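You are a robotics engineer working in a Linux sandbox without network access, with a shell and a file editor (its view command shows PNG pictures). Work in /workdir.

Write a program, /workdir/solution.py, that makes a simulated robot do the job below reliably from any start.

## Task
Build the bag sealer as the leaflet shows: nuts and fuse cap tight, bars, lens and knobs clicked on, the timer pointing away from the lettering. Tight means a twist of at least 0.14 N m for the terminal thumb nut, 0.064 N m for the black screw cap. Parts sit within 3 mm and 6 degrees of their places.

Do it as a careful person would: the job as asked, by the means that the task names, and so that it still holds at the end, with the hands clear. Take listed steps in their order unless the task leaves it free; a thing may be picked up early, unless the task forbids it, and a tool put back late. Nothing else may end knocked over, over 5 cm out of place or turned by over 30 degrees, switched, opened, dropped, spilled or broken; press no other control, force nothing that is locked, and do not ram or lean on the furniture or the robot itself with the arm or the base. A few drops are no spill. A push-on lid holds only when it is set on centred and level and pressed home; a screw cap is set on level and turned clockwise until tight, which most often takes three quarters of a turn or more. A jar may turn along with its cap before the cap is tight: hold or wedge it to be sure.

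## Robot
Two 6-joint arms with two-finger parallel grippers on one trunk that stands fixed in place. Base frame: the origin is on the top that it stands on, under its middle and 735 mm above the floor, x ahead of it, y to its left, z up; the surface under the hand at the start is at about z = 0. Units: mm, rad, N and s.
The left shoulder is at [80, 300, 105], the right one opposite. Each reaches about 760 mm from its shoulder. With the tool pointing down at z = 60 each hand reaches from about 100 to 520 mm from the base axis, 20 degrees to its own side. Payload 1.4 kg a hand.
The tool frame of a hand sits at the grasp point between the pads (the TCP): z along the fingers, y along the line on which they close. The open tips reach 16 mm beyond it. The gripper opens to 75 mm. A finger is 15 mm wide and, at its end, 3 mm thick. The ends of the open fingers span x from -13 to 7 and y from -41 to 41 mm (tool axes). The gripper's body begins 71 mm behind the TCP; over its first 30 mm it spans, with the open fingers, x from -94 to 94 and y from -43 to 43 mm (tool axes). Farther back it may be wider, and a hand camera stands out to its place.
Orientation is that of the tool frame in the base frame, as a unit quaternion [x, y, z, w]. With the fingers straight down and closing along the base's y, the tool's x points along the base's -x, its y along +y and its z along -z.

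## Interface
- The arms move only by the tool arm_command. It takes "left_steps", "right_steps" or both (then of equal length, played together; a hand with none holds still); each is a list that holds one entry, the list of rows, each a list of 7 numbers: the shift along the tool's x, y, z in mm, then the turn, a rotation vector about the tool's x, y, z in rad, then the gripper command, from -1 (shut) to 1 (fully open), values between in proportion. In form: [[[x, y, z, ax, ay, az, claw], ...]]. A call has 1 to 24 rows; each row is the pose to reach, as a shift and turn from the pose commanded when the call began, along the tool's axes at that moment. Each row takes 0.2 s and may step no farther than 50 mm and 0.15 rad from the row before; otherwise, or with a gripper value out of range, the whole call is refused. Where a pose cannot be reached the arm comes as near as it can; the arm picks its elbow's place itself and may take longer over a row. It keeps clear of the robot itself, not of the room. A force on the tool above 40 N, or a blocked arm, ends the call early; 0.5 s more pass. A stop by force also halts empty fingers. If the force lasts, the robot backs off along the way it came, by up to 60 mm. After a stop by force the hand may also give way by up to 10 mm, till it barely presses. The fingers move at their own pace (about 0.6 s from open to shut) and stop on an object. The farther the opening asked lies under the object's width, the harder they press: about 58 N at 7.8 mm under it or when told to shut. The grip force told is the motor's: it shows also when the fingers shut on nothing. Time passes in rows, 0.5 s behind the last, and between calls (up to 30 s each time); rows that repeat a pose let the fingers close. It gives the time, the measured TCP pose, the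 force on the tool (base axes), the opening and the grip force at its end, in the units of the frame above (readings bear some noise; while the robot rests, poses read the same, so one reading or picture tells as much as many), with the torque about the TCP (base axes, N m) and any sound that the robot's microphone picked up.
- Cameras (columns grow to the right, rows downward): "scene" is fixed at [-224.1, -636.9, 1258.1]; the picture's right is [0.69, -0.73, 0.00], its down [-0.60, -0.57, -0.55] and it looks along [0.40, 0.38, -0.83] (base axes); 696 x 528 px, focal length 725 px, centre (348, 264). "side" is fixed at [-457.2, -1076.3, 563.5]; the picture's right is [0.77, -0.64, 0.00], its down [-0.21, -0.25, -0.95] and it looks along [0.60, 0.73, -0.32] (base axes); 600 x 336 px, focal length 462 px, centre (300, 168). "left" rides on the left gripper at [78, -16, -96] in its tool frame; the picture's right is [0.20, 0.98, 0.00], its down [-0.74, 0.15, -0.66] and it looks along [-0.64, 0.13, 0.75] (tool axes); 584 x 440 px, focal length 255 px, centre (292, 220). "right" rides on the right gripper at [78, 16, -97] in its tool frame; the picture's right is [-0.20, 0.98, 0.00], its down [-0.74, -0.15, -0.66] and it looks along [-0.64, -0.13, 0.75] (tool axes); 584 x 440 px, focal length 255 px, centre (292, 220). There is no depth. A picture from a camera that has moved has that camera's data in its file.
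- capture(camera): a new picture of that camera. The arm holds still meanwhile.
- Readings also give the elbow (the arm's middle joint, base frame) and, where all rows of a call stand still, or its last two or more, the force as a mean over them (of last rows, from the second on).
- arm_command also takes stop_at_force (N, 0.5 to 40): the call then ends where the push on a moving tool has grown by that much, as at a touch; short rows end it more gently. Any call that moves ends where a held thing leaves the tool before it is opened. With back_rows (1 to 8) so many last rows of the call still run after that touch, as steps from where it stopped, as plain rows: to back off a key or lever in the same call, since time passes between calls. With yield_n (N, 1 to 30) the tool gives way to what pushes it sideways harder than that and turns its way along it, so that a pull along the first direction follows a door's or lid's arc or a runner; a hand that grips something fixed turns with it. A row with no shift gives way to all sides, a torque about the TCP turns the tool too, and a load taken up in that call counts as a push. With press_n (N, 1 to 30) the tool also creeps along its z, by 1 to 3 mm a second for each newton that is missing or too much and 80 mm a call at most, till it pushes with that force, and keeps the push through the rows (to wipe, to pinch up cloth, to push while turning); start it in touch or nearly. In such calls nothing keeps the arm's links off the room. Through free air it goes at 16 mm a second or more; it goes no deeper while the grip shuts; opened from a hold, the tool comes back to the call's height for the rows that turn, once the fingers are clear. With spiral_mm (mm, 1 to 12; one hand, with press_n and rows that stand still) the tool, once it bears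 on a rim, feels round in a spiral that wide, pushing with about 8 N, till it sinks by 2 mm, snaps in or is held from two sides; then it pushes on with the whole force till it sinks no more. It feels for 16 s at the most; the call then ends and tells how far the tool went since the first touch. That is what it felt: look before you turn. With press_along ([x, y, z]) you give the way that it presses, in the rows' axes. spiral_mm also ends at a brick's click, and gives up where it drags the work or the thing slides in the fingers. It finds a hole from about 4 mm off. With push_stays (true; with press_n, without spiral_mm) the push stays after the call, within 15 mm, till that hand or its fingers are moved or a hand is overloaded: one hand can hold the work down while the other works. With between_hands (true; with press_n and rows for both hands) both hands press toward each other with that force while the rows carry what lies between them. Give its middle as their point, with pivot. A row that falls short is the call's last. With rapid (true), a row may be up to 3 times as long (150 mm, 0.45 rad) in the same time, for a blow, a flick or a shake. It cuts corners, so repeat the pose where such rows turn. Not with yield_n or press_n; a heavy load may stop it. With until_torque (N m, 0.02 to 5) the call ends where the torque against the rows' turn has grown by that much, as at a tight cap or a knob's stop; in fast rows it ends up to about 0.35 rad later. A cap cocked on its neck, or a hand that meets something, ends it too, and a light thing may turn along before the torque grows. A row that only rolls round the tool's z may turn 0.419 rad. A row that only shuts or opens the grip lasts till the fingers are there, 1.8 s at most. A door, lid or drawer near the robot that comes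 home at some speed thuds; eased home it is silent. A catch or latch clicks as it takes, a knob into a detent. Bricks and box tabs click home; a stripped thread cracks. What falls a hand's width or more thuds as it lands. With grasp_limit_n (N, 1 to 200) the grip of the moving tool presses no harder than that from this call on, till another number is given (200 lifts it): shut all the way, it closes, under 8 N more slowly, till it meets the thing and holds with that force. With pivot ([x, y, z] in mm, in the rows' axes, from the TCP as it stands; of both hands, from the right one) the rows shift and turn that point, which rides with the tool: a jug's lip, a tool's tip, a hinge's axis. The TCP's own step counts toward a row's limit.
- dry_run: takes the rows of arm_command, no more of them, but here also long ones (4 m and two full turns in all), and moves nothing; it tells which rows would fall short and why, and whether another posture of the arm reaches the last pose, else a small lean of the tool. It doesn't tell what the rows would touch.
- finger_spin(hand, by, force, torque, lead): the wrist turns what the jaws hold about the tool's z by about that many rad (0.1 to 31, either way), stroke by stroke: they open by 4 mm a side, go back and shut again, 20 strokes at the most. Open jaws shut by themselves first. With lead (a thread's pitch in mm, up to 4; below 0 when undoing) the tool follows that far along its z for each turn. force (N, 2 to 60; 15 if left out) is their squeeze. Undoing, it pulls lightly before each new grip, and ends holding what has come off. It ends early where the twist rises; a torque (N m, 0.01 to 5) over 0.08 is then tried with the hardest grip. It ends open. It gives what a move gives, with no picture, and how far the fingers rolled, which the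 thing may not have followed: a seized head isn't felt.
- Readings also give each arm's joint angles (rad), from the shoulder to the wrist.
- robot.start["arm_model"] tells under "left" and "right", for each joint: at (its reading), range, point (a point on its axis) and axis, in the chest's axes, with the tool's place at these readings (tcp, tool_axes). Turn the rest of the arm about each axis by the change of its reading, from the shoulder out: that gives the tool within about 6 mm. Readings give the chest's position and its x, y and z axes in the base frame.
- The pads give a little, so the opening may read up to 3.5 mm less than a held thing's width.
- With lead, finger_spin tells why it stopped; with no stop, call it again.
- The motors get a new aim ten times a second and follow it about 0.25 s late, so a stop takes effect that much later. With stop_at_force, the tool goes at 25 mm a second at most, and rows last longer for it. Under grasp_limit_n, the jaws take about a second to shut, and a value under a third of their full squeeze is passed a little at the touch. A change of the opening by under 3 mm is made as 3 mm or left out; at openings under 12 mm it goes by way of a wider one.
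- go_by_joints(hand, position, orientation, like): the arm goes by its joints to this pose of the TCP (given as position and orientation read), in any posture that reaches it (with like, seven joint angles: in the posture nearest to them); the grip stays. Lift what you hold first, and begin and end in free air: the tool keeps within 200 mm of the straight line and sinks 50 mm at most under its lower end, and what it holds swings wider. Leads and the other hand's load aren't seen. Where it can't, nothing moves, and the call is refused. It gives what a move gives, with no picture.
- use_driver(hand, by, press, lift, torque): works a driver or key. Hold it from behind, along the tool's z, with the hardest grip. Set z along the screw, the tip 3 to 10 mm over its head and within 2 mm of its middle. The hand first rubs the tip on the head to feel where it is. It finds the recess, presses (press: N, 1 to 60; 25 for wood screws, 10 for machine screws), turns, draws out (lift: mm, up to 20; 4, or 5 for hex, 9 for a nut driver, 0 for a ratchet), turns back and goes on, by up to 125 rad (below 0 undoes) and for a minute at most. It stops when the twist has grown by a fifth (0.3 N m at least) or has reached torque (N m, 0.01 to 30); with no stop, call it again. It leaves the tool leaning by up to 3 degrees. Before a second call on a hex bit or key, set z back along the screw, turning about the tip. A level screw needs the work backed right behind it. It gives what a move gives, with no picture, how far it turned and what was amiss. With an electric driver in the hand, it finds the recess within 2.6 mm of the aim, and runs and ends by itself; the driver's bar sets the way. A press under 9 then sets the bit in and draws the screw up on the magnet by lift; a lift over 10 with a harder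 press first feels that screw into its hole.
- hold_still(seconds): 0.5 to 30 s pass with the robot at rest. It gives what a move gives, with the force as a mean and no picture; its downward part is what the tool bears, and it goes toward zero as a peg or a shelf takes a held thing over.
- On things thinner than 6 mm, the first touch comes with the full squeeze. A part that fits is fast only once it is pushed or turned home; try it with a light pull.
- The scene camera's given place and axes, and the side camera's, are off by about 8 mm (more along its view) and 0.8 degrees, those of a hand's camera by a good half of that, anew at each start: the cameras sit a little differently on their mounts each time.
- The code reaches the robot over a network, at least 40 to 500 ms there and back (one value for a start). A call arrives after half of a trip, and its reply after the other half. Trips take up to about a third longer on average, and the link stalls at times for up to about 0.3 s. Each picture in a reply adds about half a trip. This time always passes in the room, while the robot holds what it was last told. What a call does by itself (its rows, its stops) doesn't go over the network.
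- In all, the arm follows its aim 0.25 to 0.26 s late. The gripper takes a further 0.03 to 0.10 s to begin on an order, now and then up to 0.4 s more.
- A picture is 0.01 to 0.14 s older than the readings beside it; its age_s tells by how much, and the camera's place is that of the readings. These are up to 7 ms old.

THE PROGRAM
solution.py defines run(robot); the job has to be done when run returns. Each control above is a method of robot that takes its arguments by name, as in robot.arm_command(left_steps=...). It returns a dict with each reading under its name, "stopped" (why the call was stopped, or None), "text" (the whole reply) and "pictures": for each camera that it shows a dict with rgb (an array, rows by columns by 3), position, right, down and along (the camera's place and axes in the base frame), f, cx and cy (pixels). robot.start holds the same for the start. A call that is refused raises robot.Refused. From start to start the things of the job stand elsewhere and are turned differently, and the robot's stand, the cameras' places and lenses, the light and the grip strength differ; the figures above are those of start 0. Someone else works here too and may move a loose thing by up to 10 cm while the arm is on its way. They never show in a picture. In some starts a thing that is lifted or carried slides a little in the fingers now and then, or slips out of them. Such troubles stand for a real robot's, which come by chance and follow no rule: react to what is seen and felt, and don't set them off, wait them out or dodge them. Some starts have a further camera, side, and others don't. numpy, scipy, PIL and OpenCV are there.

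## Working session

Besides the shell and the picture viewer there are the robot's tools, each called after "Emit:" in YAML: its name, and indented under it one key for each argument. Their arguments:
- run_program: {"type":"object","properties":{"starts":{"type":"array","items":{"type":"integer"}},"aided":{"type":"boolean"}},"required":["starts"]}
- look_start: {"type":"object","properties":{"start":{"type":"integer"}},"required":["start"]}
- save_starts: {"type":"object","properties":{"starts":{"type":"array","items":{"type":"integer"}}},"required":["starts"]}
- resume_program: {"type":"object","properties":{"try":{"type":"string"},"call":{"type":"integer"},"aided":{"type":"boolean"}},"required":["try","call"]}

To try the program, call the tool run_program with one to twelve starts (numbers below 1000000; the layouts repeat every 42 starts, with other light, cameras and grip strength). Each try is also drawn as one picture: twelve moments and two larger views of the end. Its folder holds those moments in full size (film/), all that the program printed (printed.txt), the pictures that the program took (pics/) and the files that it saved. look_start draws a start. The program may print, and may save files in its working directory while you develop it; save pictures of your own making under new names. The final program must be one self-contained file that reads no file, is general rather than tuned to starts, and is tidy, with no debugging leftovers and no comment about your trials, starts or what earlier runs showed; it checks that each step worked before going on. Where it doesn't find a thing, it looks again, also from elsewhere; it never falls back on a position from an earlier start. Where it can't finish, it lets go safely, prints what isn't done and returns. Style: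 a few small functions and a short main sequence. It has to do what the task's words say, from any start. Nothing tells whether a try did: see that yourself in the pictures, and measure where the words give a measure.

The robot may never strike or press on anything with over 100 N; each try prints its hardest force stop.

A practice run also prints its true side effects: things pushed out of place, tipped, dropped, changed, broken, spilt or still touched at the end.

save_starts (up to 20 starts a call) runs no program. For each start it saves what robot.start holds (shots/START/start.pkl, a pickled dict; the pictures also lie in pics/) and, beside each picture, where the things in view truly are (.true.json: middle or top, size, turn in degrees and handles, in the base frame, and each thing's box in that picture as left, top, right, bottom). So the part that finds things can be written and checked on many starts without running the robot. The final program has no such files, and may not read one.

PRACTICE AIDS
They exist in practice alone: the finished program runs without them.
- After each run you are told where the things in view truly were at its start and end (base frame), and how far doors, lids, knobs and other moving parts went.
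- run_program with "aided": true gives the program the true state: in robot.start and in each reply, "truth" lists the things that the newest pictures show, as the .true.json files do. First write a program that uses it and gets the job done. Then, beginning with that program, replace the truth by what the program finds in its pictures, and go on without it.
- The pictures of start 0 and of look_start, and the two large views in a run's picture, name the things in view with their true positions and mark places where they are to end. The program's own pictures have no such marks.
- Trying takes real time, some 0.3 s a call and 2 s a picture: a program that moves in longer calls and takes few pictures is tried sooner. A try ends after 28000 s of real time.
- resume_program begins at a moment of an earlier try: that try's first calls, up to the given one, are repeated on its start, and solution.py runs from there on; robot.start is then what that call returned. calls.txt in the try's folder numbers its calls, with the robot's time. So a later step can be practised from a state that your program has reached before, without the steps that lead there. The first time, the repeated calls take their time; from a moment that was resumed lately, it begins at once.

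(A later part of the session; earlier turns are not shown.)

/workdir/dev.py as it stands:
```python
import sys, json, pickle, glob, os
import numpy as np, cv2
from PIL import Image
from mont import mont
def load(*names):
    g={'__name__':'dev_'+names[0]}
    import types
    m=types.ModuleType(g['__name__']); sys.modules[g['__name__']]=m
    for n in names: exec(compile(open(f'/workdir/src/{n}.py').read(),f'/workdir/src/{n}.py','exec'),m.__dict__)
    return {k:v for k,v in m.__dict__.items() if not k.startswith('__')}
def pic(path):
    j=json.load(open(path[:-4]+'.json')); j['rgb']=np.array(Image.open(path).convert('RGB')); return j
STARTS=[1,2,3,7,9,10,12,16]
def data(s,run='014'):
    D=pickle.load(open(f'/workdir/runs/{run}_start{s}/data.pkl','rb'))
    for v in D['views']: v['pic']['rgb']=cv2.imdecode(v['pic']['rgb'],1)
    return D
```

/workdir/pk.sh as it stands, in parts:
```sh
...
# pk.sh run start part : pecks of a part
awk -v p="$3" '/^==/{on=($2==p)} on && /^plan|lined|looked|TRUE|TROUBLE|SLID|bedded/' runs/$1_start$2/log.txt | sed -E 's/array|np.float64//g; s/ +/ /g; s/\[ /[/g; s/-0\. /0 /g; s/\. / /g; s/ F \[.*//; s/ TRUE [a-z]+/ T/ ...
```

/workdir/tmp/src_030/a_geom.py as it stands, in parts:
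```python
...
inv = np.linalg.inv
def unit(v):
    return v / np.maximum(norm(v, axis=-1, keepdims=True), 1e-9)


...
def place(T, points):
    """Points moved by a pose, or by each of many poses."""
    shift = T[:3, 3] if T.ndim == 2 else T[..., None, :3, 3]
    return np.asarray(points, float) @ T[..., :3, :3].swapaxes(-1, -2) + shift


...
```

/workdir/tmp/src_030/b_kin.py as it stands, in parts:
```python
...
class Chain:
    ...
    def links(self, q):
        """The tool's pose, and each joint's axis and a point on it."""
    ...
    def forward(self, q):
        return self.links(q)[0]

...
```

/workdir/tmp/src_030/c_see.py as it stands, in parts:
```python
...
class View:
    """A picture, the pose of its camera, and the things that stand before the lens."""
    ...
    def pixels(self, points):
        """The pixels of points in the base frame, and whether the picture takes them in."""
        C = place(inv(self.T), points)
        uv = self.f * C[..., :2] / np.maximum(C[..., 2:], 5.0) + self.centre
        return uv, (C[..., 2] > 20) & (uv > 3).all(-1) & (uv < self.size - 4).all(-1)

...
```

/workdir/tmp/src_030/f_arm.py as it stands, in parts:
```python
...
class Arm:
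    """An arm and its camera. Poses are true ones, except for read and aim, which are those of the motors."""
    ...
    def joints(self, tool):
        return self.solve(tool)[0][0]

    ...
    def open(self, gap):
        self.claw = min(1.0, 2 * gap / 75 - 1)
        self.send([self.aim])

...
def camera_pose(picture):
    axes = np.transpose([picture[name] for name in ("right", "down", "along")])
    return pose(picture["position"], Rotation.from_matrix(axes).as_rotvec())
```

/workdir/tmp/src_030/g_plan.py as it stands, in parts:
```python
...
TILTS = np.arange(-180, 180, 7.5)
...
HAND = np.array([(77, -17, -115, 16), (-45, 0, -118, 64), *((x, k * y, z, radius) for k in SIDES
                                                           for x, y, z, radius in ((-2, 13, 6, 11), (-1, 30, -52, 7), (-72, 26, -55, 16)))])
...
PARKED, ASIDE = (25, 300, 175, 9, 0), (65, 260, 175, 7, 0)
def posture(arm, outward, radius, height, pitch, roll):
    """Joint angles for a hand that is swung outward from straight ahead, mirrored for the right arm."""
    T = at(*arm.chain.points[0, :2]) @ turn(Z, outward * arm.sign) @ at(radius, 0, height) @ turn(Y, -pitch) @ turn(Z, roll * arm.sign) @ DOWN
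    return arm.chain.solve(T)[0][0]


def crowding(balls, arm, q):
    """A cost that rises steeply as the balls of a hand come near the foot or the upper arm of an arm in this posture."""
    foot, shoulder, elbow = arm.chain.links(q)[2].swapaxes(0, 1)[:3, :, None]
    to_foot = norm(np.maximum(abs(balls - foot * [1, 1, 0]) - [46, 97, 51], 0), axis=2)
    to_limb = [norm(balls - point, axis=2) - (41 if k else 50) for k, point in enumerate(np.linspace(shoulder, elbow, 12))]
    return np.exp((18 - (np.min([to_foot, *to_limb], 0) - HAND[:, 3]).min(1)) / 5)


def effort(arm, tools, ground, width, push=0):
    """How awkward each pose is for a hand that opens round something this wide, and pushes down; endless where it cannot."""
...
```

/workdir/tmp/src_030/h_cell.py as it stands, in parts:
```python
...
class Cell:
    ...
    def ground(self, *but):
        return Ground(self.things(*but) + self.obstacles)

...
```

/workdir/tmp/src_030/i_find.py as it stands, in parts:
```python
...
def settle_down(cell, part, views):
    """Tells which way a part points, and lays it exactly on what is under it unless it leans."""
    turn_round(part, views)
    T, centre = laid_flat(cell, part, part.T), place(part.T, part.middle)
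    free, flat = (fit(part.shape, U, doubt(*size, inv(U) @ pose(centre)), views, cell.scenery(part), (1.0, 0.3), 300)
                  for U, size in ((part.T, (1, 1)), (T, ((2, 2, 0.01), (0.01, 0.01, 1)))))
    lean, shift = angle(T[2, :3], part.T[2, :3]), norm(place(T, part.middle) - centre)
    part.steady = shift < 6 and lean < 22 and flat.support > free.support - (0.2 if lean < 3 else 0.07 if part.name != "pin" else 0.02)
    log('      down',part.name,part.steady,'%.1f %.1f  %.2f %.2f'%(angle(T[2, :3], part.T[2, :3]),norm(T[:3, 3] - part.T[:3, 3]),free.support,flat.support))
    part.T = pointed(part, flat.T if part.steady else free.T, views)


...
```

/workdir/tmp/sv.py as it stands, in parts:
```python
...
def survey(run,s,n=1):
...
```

```bash
cd /workdir/tmp; cat > t13.py <<'EOF'
from sv import *
c=survey('030',16); p=c.P['spring']
for q in c.parts:
    if q is p: break
    q.done,q.T=True,q.goal
print(p.T[:3,3]); g=c.ground(p); np.set_printoptions(precision=2,suppress=True)
D=pickle.load(open('/workdir/runs/029_start16/dry.pkl','rb'))
for side in ('left','right'):
    for sh in (0,8):
        print(side,sh,[(t,k*15,np.round(q[2],2)) for s,h,t,k,q,P,o,text in D if s==side and h==sh and 'every' in text][:60])
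for arm in c.arms:
    R=[]
    for gr in p.grips:
        tools=p.T@p.symmetries@gr.tool; e=effort(arm,tools,g,17)
        for k in np.flatnonzero(np.isfinite(e)):
            q=arm.joints(tools[k]); balls=place(arm.chain.forward(q[None]),HAND[:,:3]*[1,arm.sign,1])
            R.append((e[k],gr.cost,TILTS[[h is gr for h in p.grips].index(True)%48],k*15,q,crowding(balls,arm,q[None])[0],crowding(balls,arm.other,posture(arm.other,*ASIDE)[None])[0]))
    for r in sorted(R,key=lambda r:r[0])[:8]: print(arm.side,'%.1f %.1f'%r[:2],*r[2:5],'%.1f %.1f'%r[5:])
EOF
OMP_NUM_THREADS=1 python3 t13.py | sed 's/np.float64//g' | cut -c1-900; python3 - <<'EOF'
import cv2
im=cv2.imread('/workdir/runs/030_start16/film/08_1176s.png'); im2=cv2.imread('/workdir/runs/030_start16/film/11_2154s.png')
import numpy as np
cv2.imwrite('/workdir/tmp/m2.png',np.hstack([im,im2]))
EOF
```

```text
[112.8 243.8  -0.5]
left 0 [((7.5), np.int64(345), (2.52)), ((15.0), np.int64(0), (2.49)), ((22.5), np.int64(0), (2.45)), ((30.0), np.int64(0), (2.4)), ((30.0), np.int64(15), (2.44)), ((37.5), np.int64(0), (2.35)), ((37.5), np.int64(15), (2.4)), ((45.0), np.int64(0), (2.31)), ((45.0), np.int64(15), (2.36)), ((45.0), np.int64(30), (2.43)), ((52.5), np.int64(0), (2.26)), ((52.5), np.int64(15), (2.32)), ((52.5), np.int64(30), (2.39))]
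left 8 [((0.0), np.int64(345), (2.55)), ((7.5), np.int64(0), (2.51)), ((7.5), np.int64(345), (2.5)), ((15.0), np.int64(0), (2.47)), ((15.0), np.int64(345), (2.44)), ((22.5), np.int64(0), (2.42)), ((22.5), np.int64(15), (2.46)), ((22.5), np.int64(330), (2.37)), ((22.5), np.int64(345), (2.39)), ((30.0), np.int64(0), (2.37)), ((30.0), np.int64(15), (2.42)), ((30.0), np.int64(30), (2.48)), ((30.0), np.int64(330), (2.32)), ((30.0), np.int64(345), (2.34)), ((37.5), np.int64(0), (2.32)), ((37.5), np.int64(15), (2.38)), ((37.5), np.int64(30), (2.44)), ((37.5), np.int64(330), (2.26)), ((37.5), np.int64(345), (2.28)), ((45.0), np.int64(0), (2.28)), ((45.0), np.int64(15), (2.33)), ((45.0), np.int64(30), (2.4)), ((45.0), np.int64(330), (2.21)), ((45.0), np.int64(345), (2.23)), ((52.5), np.int64(0), (2.23)), ((52.5), np.int64(15), (2.29)), ((52.5), np.int64(30), (2.36)), ((52.5), np.int64(45), (2.45)
right 0 []
right 8 [((-52.5), np.int64(135), (1.33)), ((-52.5), np.int64(150), (0.88)), ((-45.0), np.int64(150), (0.75)), ((-37.5), np.int64(150), (0.56)), ((22.5), np.int64(330), (0.66)), ((30.0), np.int64(330), (0.8)), ((37.5), np.int64(330), (0.89)), ((45.0), np.int64(330), (0.97)), ((52.5), np.int64(330), (1.02))]
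left 24.5 1.5 30.0 0 [ 0.3  -0.01  2.41  1.24  1.39  0.26] 22.7 0.0
left 26.5 1.5 22.5 0 [ 0.33 -0.16  2.46  1.21  1.42  0.31] 25.2 0.0
left 29.7 0.3 30.0 0 [ 0.3  -0.01  2.42  1.23  1.39  0.26] 27.9 0.0
left 30.0 1.5 15.0 0 [ 0.37 -0.32  2.5   1.2   1.45  0.36] 28.8 0.0
left 30.9 0.3 22.5 0 [ 0.33 -0.16  2.47  1.21  1.42  0.31] 29.5 0.0
left 33.3 0.3 15.0 0 [ 0.37 -0.32  2.51  1.19  1.45  0.36] 32.2 0.0
left 41.1 0.0 15.0 0 [ 0.37 -0.32  2.52  1.17  1.45  0.36] 40.0 0.0
left 41.9 0.0 22.5 0 [ 0.33 -0.16  2.48  1.19  1.42  0.31] 40.5 0.0
```

View /workdir/tmp/m2.png

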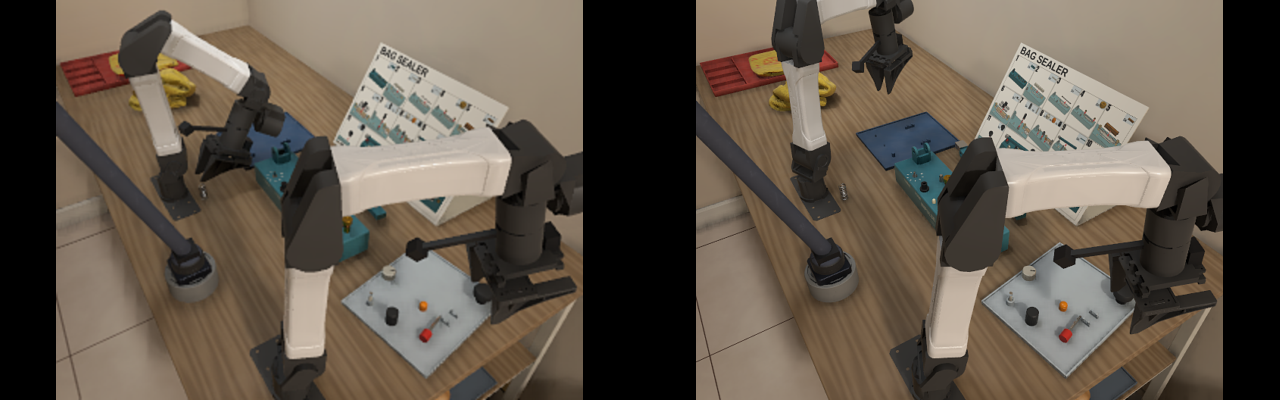

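```bash
cd /workdir/tmp; cat > t14.py <<'EOF'
from sv import *
out=[]
for s in (0,16,27):
    st=pickle.load(open(f'/workdir/shots/{s}/start.pkl','rb')); robot=types.SimpleNamespace(start=st)
    for cam in ('scene','side'):
        if cam not in st['pictures']: continue
        P=st['pictures'][cam]; v=View(P,np.ones(3),camera_pose(P)); im=cv2.resize(P['rgb'][...,::-1],None,fx=4,fy=4,interpolation=cv2.INTER_CUBIC)
        for side in ('left','right'):
            a=Arm(robot,side); T,ax,pt=a.chain.links(a.q); w=place(T@inv(a.chain.tool),a.chain.wrist)
            if s==0: print(side,place(inv(T),w),ax[4]@T[:3,:3],ax[4], place(inv(T),pt))
            d=ax[4]*np.sign(ax[4][0])
            for k in range(0,130,20):
                uv=(v.pixels(w+k*d)[0]+.5)*4; cv2.circle(im,tuple(uv.astype(int)),2,(0,255,0),-1)
                if k in (80,):
                    e1=unit(np.cross(d,Z)); e2=np.cross(d,e1)
                    for t in np.arange(0,6.3,.2): cv2.circle(im,tuple(((v.pixels(w+k*d+30*(np.cos(t)*e1+np.sin(t)*e2))[0]+.5)*4).astype(int)),1,(0,255,255),-1)
            c=((v.pixels(w+30*d)[0]+.5)*4).astype(int); imp=cv2.copyMakeBorder(im,300,300,300,300,0)
            out.append(imp[c[1]+100:c[1]+500,c[0]+100:c[0]+500].copy())
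out=[o for o in out if o.shape==(400,400,3)][:8]
while len(out)<8: out.append(out[0]*0)
cv2.imwrite('m2.png',np.vstack([np.hstack(out[:4]),np.hstack(out[4:])]))
EOF
OMP_NUM_THREADS=1 python3 t14.py
```

```text
left [ -44.     0.  -166.2] [-1. -0.  0.] [ 1. -0. -0.] [[ 338.5    8.8   55. ]
 [ 318.7    8.    14. ]
 [ 207.8    3.3 -225.6]
 [ -44.    -0.8 -240.3]
 [ -83.4   -0.6 -166.2]
 [ -44.     0.1 -131. ]]
right [ -44.    -0.  -166.3] [ 1. -0.  0.] [-1. -0.  0.] [[ 336.1  -11.3   65.7]
 [ 316.8  -10.3   24.4]
 [ 207.    -3.9 -215.6]
 [ -43.9    1.3 -240.3]
 [ -83.5    0.7 -166.3]
 [ -44.     0.  -131. ]]
left [ -44.     0.  -166.2] [-1. -0.  0.] [ 1. -0. -0.] [[ 338.5    8.8   55. ]
 [ 318.7    8.    14. ]
 [ 207.8    3.3 -225.6]
 [ -44.    -0.8 -240.3]
 [ -83.4   -0.6 -166.2]
 [ -44.     0.1 -131. ]]
right [ -44.    -0.  -166.3] [ 1. -0.  0.] [-1. -0.  0.] [[ 336.1  -11.3   65.7]
 [ 316.8  -10.3   24.4]
 [ 207.    -3.9 -215.6]
 [ -43.9    1.3 -240.3]
 [ -83.5    0.7 -166.3]
 [ -44.     0.  -131. ]]
```

View /workdir/tmp/m2.png

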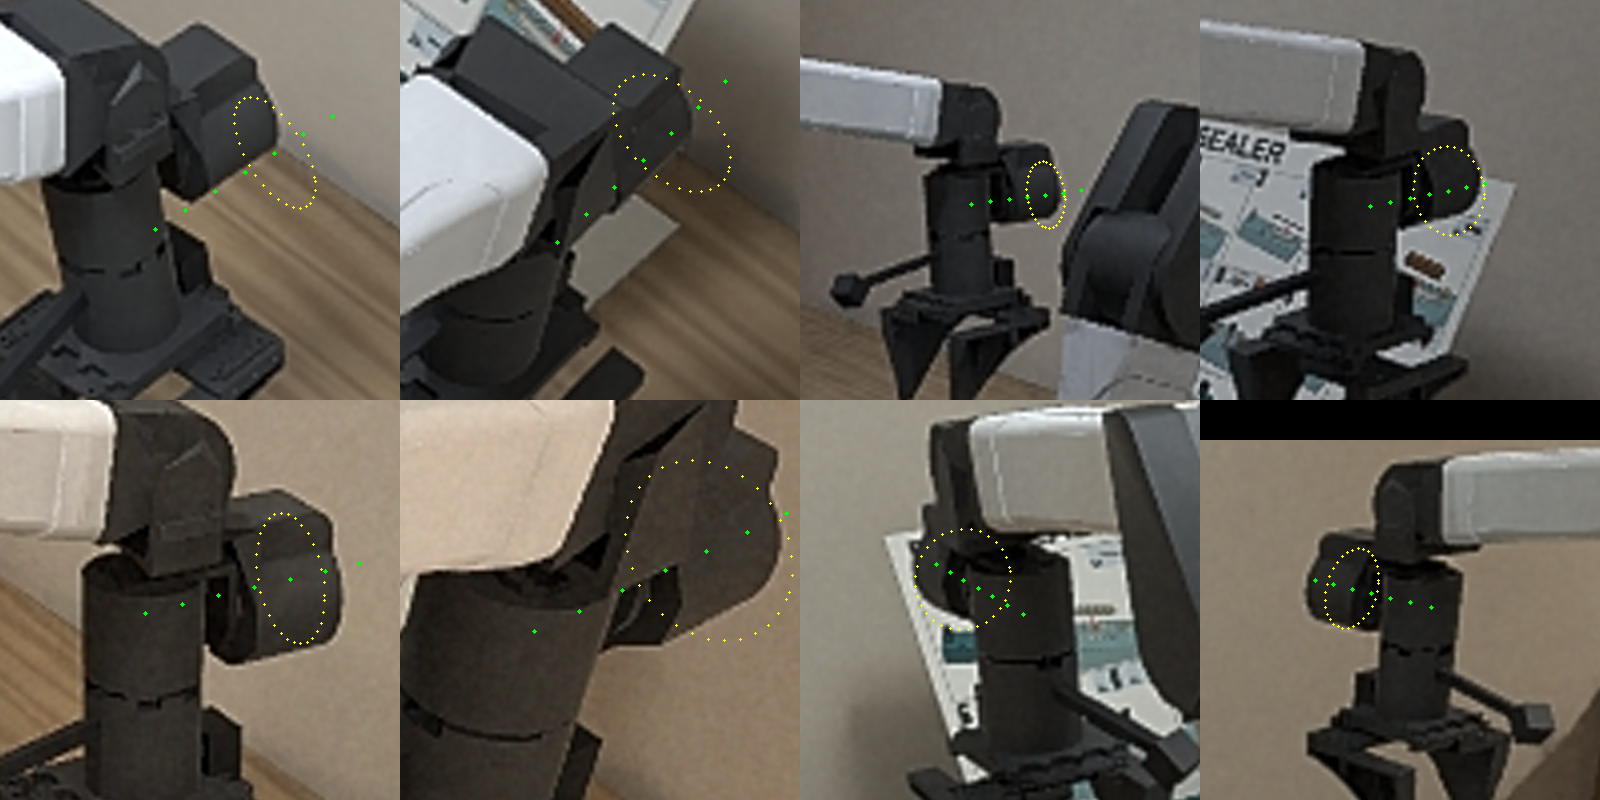

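```bash
cd /workdir; grep -E "^    insulator|RES insul|TROUBLE|^plan insul|down insul|calibrated|^tray|^body" runs/030_start24/log.txt | head -40 | cut -c1-150; echo; awk '/^== lever/{f=1} /^== pin/{f=0} f' runs/030_start22/log.txt | grep -E "^plan|see h|TROUBLE|SLID|TRUE|settled|>>|gap|RES lever|dry True" | cut -c1-190 | head -40; echo; grep -E "^    timer|RES timer" runs/030_start23/log.txt | head -24 | cut -c1-120
```

```text
body 0.60 [248. -44.] -87
calibrated 0.6982355645139497
tray 0.72 [354. 318.] -90
tray 0.91 [ 368. -354.] -90
calibrated 0.7444229263170221
    insulator 0.76 3 0.76 [334.6 317.4  14. ] 3
      down insulator True 3.4 0.5  0.76 0.75
RES insulator [333.5 317.3  13.8] [ 2.5  2.3 -0.2] tilt 0/0 True
plan insulator left take inf on inf direct inf spots 0 contact [ 0.   0.  10.5] tilt -180.0 inset 7
TROUBLE no hand can get the insulator to its place
body 0.70 [254. -40.] -87
calibrated 0.6994252540305301
tray 0.71 [354. 316.] -90
tray 0.90 [ 370. -354.] -90
calibrated 0.7515532520956605
    insulator 0.07 3 0.07 [426.4  94.1   7.6] 5
    insulator 0.08 3 0.08 [463.1  55.2  12.5] 2
    insulator 0.08 3 0.08 [467.2  83.8  12.9] 4
    insulator 0.09 3 0.09 [458.4  29.4  15.5] 2
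    insulator 0.10 3 0.10 [475.4  11.3  11.3] 5
    insulator 0.54 3 0.54 [519.4  -4.7  27.2] 13
    insulator 0.07 3 0.07 [413.  124.5   5.7] 4
    insulator 0.12 3 0.12 [486.1 -43.2  17.8] 4
    insulator 0.51 3 0.51 [522.   16.7  23.6] 13
      down insulator False 13.1 19.7  0.55 0.26
RES insulator [518.2  -5.   28.7] [ 187.2 -320.    14.7] tilt 14/0 False
plan insulator left take 1.9 on 1.1 direct 3.0 spots 0 contact [ 0.   0.  10.5] tilt -15.0 inset 11
TROUBLE the fingers did not shut on the insulator alone
body 0.75 [254. -40.] -87
calibrated 0.6979614180942707
tray 0.72 [354. 316.] -90
tray 0.89 [ 370. -354.] -90
calibrated 0.7449742989721946
      down insulator False 14.6 25.4  0.58 0.24
RES insulator [512.5 -21.9  34.5] [ 181.5 -336.9   20.5] tilt 15/0 False
plan insulator right take 2.7 on 2.2 direct 4.9 spots 0 contact [ 0.   0.  10.5] tilt -30.0 inset 11
TROUBLE the insulator is not where it was
body 0.70 [252. -40.] -87
calibrated 0.701536937949763
tray 0.71 [354. 316.] -90

plan lever left take 1.6 on 5.6 direct inf spots 8 contact [60.   0.   3.5] tilt 15.0 inset 11
    see h40 [71.8] [ 1.1 -2.7  1.3  0.   0.2 -0. ] miss [-6.1  3.1 36.4  0.3  0.1  0. ]
    settled 1 1.2 [1.1 1.1] extra 
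    see h14 [71.  47.4] [ 1.1 -2.9  1.2  0.   0.2 -0.1] miss [-3.4  1.3 12.6 -0.4 -0.  -0.2]
    settled 0 0.4 [-2.2 -2.1] extra 
    see h0 [71.1 47.3 49.8] [ 1.1 -2.8  1.2  0.1  0.2  0. ] miss [-0.2 -0.2  2.2  0.1  0.1  0.3]
  gap 25.5 width 25.4 52.2
  TRUE lever (array([ 184.6,  122.7, -100.8]), 0, np.float64(13.0))
plan lever right take 0.4 on 0.6 direct 1.0 spots 0 contact [60.   0.   3.5] tilt 0.0 inset 7
    see h40 [70.2] [ 3.2 -2.3  1.3  0.2  0.7  0.5] miss [-3.2 -2.4 36.9  0.2 -0.  -0.6]
    settled 2 0.2 [-1.7 -1.7] extra 
    see h14 [70.3 66.3] [ 2.8 -2.7  1.4 -0.1  0.7  0.6] miss [ 0.4 -0.1 15.7  0.3  0.  -0.1]
    settled 1 0.2 [-0.1 -0.1] extra 
    see h0 [72.  67.  58.3] [ 3.4 -2.9  2.3 -0.   0.8  0.6] miss [-0.5 -0.  -0.8  0.3  0.1 -0.1]
  gap 25.7 width 25.4 51.9
    settled 4 0.1 [ 0.2 -0.1] extra 
  lined [ 0.6  0.3 29.5] tilt 2.4 yaw 0.3 F [-0.5 -0.4 -0.6] gap 25.7
  entered [-0.5  0.6 21.7] tilt 0.2 yaw 0.1 F [-0.2 -1.1  0.5] gap 25.7
  slid [-2.9  0.3 13.3] tilt 0.8 yaw -0.1 F [-1.  -0.4 -1.5] gap 25.7
  looked [-3.8  0.5 14. ] tilt 1.2 yaw -0.2 F [-1.  -0.4 -1.5] gap 25.7
  TRUE lever (array([-8.3,  0.9, 11.2]), 9, np.float64(0.0))
    settled 4 0.2 [-1.1 -1.1] extra 
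    settled 4 0.4 [-0.2 -0.2] extra 
    settled 3 0.2 [-0.9 -0.6] extra 
    settled 2 0.1 [0.2 0.3] extra 
  over bed [1.4 0.  6.3] tilt 1.2 yaw 0.1 F [ 0.5 -0.7 -1.1] gap 25.7
  entered bed [2.  0.3 1.7] tilt 0.8 yaw 0.2 F [-3.   1.4  4.5] gap 25.7
  TRUE lever (array([-1.8, -0.8, -0.8]), 8, np.float64(-1.0))
  rocked [1.9 0.2 0.3] tilt 1.7 yaw -0.0 F [3.3 0.9 5.2] gap 25.7
  TRUE lever (array([-1.8, -0.8,  0.2]), 8, np.float64(-1.0))
  rocked [2.6 0.8 2.3] tilt 0.5 yaw -0.1 F [-2.2 -0.   3.6] gap 25.7
  TRUE lever (array([-1.8, -0.8, -0.8]), 6, np.float64(-1.0))
  rocked [ 1.7 -0.1  1.8] tilt 0.8 yaw -0.1 F [1.5 0.4 6. ] gap 25.7
  TRUE lever (array([-1.8, -0.8, -0.8]), 7, np.float64(-1.0))
  bedded [ 2.8 -0.8  2.5] tilt 0.5 yaw 0.7 F [ 0.5 -0.2  0. ] gap 25.7
  TRUE lever (array([-1.8, -0.8, -0.8]), 7, np.float64(-1.0))
  TRUE lever (array([-1.8, -0.8, -0.8]), 8, np.float64(-1.0))
  TRUE lever (array([-1.8, -0.8, -0.8]), 8, np.float64(-1.0))
plan lever left take 1.4 on 1.8 direct 3.2 spots 0 contact [60.   0.   3.5] tilt -30.0 inset 7
    see h40 [33.2] [ 3.2  2.   1.9 -1.4  1.8 -0.6] miss [16.1 -3.4 34.3 -0.8 -1.9  1.2]

    timer 0.41 8 0.41 [199.8 335.1  13.5] 88
    timer 0.24 11 0.24 [ 665.1 -150.1    9.9] 94
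    timer 0.04 8 0.04 [443.8 210.2   8.9] 3
    timer 0.33 10 0.33 [657.3 227.2  11.7] 81
    timer 0.29 10 0.29 [ 669.7 -180.6   11.2] 81
    timer 0.06 10 0.06 [ 347.3 -541.4    8.5] 6
    timer 0.16 8 0.16 [662.2 196.7   6.8] 17
    timer 0.13 12 0.13 [ 294.3 -456.2   12.5] 78
    timer 0.16 11 0.16 [ 56.2 202.6  14.8] 97
    timer 0.00 20 0.00 [436. 216.  14.] 90
    timer 0.39 14 0.39 [503.7  60.   20.9] 133
    timer 0.26 16 0.26 [ 575.4 -192.1   23.1] 89
    timer 0.38 14 0.38 [508.5  42.5  14.8] 125
    timer 0.41 16 0.41 [199.8 335.1  13.5] 88
    timer 0.35 14 0.35 [508.5 -38.8  19.6] 68
    timer 0.32 20 0.32 [ 601.  -189.8  199.1] 14
    timer 0.44 14 0.44 [506.7 214.5   9.5] 131
    timer 0.12 16 0.12 [ 632.6 -159.7   18.6] 102
    timer 0.17 3 0.17 [261.2 173.1  76.8] 12
RES timer NOT FOUND [[258.0, -312.0, 15.0]]
    timer 0.27 8 0.27 [ 671.6 -181.1    9.5] 84
    timer 0.14 11 0.14 [ 676.6 -136.9    4. ] 7
    timer 0.22 9 0.22 [436.7 206.6   6.4] 8
    timer 0.17 8 0.17 [ 670.9 -155.7    9.4] 90
```

```bash
cd /workdir; cat mk.sh; wc -l src/*.py; cat src/a_geom.py src/b_kin.py
```

```text
#!/bin/bash
cd /workdir/src; f=""; for n in a_geom b_kin c_see d_models e_cal f_arm g_plan h_cell i_find j_move k_main x_log x_truth "$@"; do [ -f $n.py ] && f="$f $n.py"; done; cat $f > ../solution.py; python3 -m py_compile ../solution.py
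   152 src/a_geom.py
    62 src/b_kin.py
   205 src/c_see.py
    93 src/d_models.py
    42 src/e1.py
    26 src/e10.py
    23 src/e11.py
    12 src/e12.py
    10 src/e2.py
    27 src/e3.py
    36 src/e4.py
    23 src/e5.py
    29 src/e6.py
    15 src/e7.py
    18 src/e8.py
    12 src/e9.py
    15 src/e_cal.py
   219 src/f_arm.py
   299 src/g_plan.py
   165 src/h_cell.py
   266 src/i_find.py
   313 src/j_move.py
   104 src/k_main.py
    25 src/x_arm0.py
    56 src/x_core.py
    53 src/x_dev.py
    20 src/x_filter.py
    22 src/x_log.py
    51 src/x_truth.py
    94 src/x_vis0.py
  2487 total
"""Builds the bag sealer with two soft arms, guided by the hand cameras."""
import contextlib
import copy
import functools
import itertools
from dataclasses import dataclass

import cv2
import numpy as np
from scipy.linalg import block_diag
from scipy.spatial import ConvexHull
from scipy.spatial.transform import Rotation

# ---------------------------------------------------------------- poses (4 x 4, mm)

X, Y, Z = np.eye(3)
rad = np.radians
norm = np.linalg.norm
inv = np.linalg.inv


def unit(v):
    return v / np.maximum(norm(v, axis=-1, keepdims=True), 1e-9)


def pose(shift=(0, 0, 0), turn=(0, 0, 0)):
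    """A pose from a shift and a rotation vector, or many from many."""
    shift, turn = np.broadcast_arrays(shift, np.asarray(turn, float))
    T = np.zeros(shift.shape[:-1] + (4, 4))
    T[..., :3, :3] = Rotation.from_rotvec(turn.reshape(-1, 3).copy()).as_matrix().reshape(turn.shape + (3,))
    T[..., :3, 3], T[..., 3, 3] = shift, 1
    return T


def at(x=0.0, y=0.0, z=0.0):
    return pose(np.stack(np.broadcast_arrays(x, y, z), -1))


def turn(axis, degrees):
    return pose(turn=np.multiply.outer(rad(degrees), axis))


def place(T, points):
    """Points moved by a pose, or by each of many poses."""
    shift = T[:3, 3] if T.ndim == 2 else T[..., None, :3, 3]
    return np.asarray(points, float) @ T[..., :3, :3].swapaxes(-1, -2) + shift


def twist(T):
    """Shift and rotation vector of a pose: the reverse of pose()."""
    return np.r_[T[:3, 3], Rotation.from_matrix(T[:3, :3]).as_rotvec()]


def moved(T, step):
    return T @ pose(step[..., :3], step[..., 3:])


def adjoint(T):
    """Takes a twist from the frame T to the frame that T is given in."""
    R = T[..., :3, :3]
    return np.block([[R, np.cross(T[..., :3, 3:], R, axis=-2)], [np.zeros_like(R), R]])


def doubt(mm, degrees, frame=np.eye(4)):
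    """Covariance of a pose that may be shifted along and turned about the axes of a frame."""
    root = adjoint(frame) * np.r_[np.ones(3) * mm, np.ones(3) * rad(degrees)]
    return root @ root.T


def angle(u, v):
    return np.degrees(np.arccos(np.clip(unit(u) @ unit(v), -1, 1)))


# ---------------------------------------------------------------- shapes made of convex solids

class Solid:
    """The convex hull of some points, in one of the colours."""

    def __init__(self, points, colour):
        self.points, self.colour = np.asarray(points, float), colour
        hull = ConvexHull(self.points)
        face, corner = np.nonzero(hull.neighbors > np.arange(len(hull.neighbors))[:, None])
        normals = np.stack([hull.equations[face, :3], hull.equations[hull.neighbors[face, corner], :3]], 1)
        ends = np.stack([hull.simplices[face, (corner + k) % 3] for k in (1, 2)], 1)
        bent = (normals[:, 0] * normals[:, 1]).sum(1) < 0.99999
        self.ends, self.normals = ends[bent], normals[bent]
        self.planes = np.unique(hull.equations.round(5), axis=0)
        a, b = self.points[self.ends.T]
        offsets = self.points - a[:, None]
        in_face = abs(self.normals @ offsets.swapaxes(1, 2)) < 0.01
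        self.broad = (in_face & (norm(np.cross(offsets, unit(b - a)[:, None]), axis=2) > 9)[:, None]).any(2)


def box(xs, ys, zs, colour, fillet=0.0, frame=np.eye(4)):
    corners = np.array(list(itertools.product(xs, ys, zs)), float)
    if fillet:
        out = np.sign(corners - corners.mean(0))
        ball = unit(np.array([d for d in itertools.product((0, 1), repeat=3) if any(d)], float))
        corners = (corners[:, None] + fillet * out[:, None] * (ball - 1)).reshape(-1, 3)
    return Solid(place(frame, corners), colour)


def lathe(profile, colour, frame=np.eye(4), sides=20):
    """A solid of revolution about the frame's z, from (radius, z) pairs."""
    a = np.arange(sides) * 2 * np.pi / sides
    grow = 1 + (np.pi / sides) ** 2 / 3
    rings = [np.c_[grow * r * np.cos(a), grow * r * np.sin(a), np.full(sides, z)] for r, z in profile]
    return Solid(place(frame, np.vstack(rings)), colour)


def rod(radius, z0, z1, colour, frame=np.eye(4)):
    return lathe([(radius, z0), (radius, z1)], colour, frame, 12 if radius < 4 else 20)


class Shape:
    """A rigid thing made of solids, in its own frame."""

    def __init__(self, solids):
        self.solids = solids
        self.points = np.vstack([s.points for s in solids])
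        first = np.cumsum([0] + [len(s.points) for s in solids])
        self.ends = np.vstack([s.ends + k for s, k in zip(solids, first)])
        self.normals = np.vstack([s.normals for s in solids])
        self.broad = np.vstack([s.broad for s in solids])
        self.owner = np.concatenate([np.full(len(s.ends), k) for k, s in enumerate(solids)])
        self.colours = np.array([s.colour for s in solids])
        self.crease = (self.normals[:, 0] * self.normals[:, 1]).sum(1) < 0.6
        self.lo = np.array([s.points.min(0) for s in solids])
        self.hi = np.array([s.points.max(0) for s in solids])

    def cast(self, eye, targets):
        """Where the rays from eye first hit (1 is at the target), and which solid."""
        rays = targets - eye
        first, hit = np.full(len(rays), np.inf), np.full(len(rays), -1)
        slope = 1 / np.where(np.abs(rays) < 1e-9, 1e-9, rays)
        a, b = (self.lo - eye)[:, None] * slope, (self.hi - eye)[:, None] * slope
        near = np.minimum(a, b).max(2) <= np.maximum(a, b).min(2)
        for k in np.flatnonzero(near.any(1)):
            planes, i = self.solids[k].planes, np.flatnonzero(near[k])
            rate = rays[i] @ planes[:, :3].T
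            t = -(planes[:, :3] @ eye + planes[:, 3]) / np.where(np.abs(rate) < 1e-9, 1e-9, rate)
            enter = np.where(rate < -1e-9, t, -np.inf).max(1)
            good = (enter <= np.where(rate >= -1e-9, t, np.inf).min(1)) & (enter > 0) & (enter < first[i])
            first[i[good]], hit[i[good]] = enter[good], k
        return first, hit

    def sample(self, spacing):
        """Points along the edges."""
        a, b = self.points[self.ends.T]
        counts = np.ceil(norm(b - a, axis=1) / spacing).astype(int) + 1
        points = np.vstack([np.linspace(p, q, n) for p, q, n in zip(a, b, counts)])
        return points[np.unique(np.round(points * 2 / spacing), axis=0, return_index=True)[1]]


# ---------------------------------------------------------------- kinematics

JOINTS = [0, 1, 3, 4, 5, 6]
DOWN = turn(Y, 180)


class Chain:
    """One arm: a swivel, three parallel joints and a wrist of two crossing axes."""

    def __init__(self, model, chest):
        self.zero = np.array(model["at"])[JOINTS]
        self.limits = np.array(model["range"])[JOINTS]
        self.axes = unit(np.array(model["axis"])[JOINTS])
        self.points = np.array(model["point"])[JOINTS] + chest
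        self.tool = pose(np.add(model["tcp"], chest), Rotation.from_matrix(np.transpose(model["tool_axes"])).as_rotvec())
        square = np.r_[0, self.zero[1:4], np.pi / 2, 0]
        self.tool, self.axes, self.points = self.links(square)
        self.zero = square
        along = np.linalg.lstsq(np.c_[self.axes[4], -self.axes[5]], self.points[5] - self.points[4], rcond=None)[0]
        self.wrist = self.points[4] + along[0] * self.axes[4]

    def links(self, q):
        """The tool's pose, and each joint's axis and a point on it."""
        T, axes, points = np.broadcast_to(np.eye(4), q.shape[:-1] + (4, 4)), [], []
        for axis, point, change in zip(self.axes, self.points, (q - self.zero).T):
            axes.append(T[..., :3, :3] @ axis)
            points.append(T[..., :3, :3] @ point + T[..., :3, 3])
            T = T @ pose(point, np.multiply.outer(change, axis)) @ pose(-point)
        return T @ self.tool, np.stack(axes, -2), np.stack(points, -2)

    def jacobian(self, q):
        """Twist of the tool, in its own axes, for each joint."""
        T, axes, points = self.links(q)
        R = T[..., :3, :3]
        return np.concatenate([np.cross(axes, T[..., None, :3, 3] - points) @ R, axes @ R], -1).swapaxes(-1, -2)

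    def forward(self, q):
        return self.links(q)[0]

    def solve(self, poses):
        """Joint angles for many poses, and how far each is inside the joints' ranges."""
        M = np.reshape(poses, (-1, 4, 4)) @ inv(self.tool)
        wrist = M[:, :3, :3] @ self.wrist + M[:, :3, 3]
        out = wrist - self.points[0]
        swivel = np.arctan2(out[:, 1], out[:, 0])
        R = (pose(turn=np.outer(-swivel, Z)) @ M)[:, :3, :3]
        basis = Rotation.from_matrix(np.c_[self.axes[4], self.axes[1], np.cross(self.axes[4], self.axes[1])])
        pitch, lean, roll = (basis.inv() * Rotation.from_matrix(R) * basis).as_euler("YXZ").T
        flat = lambda v: v[..., 0] - 1j * v[..., 2]
        shoulder, elbow, hand = flat(self.points[1:4] - self.points[0])
        reach = np.hypot(out[:, 0], out[:, 1]) - 1j * out[:, 2] - shoulder
        reach -= (flat(self.wrist - self.points[0]) - hand) * np.exp(1j * pitch)
        upper, fore = elbow - shoulder, hand - elbow
        cosine = (abs(reach) ** 2 - abs(upper) ** 2 - abs(fore) ** 2) / (2 * abs(upper * fore))
        bend = np.arccos(np.clip(cosine, -1, 1)) - np.angle(fore / upper)
        lift = np.angle(reach / (upper + fore * np.exp(1j * bend)))
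        roll *= np.sign(basis.apply(Z) @ self.axes[5])
        q = self.zero + np.c_[swivel * self.axes[0, 2], lift, bend, pitch - lift - bend, lean, roll]
        room = np.minimum(q - self.limits[:, 0], self.limits[:, 1] - q).min(1)
        return q, np.minimum(room, 3 * (1 - abs(cosine)))
```

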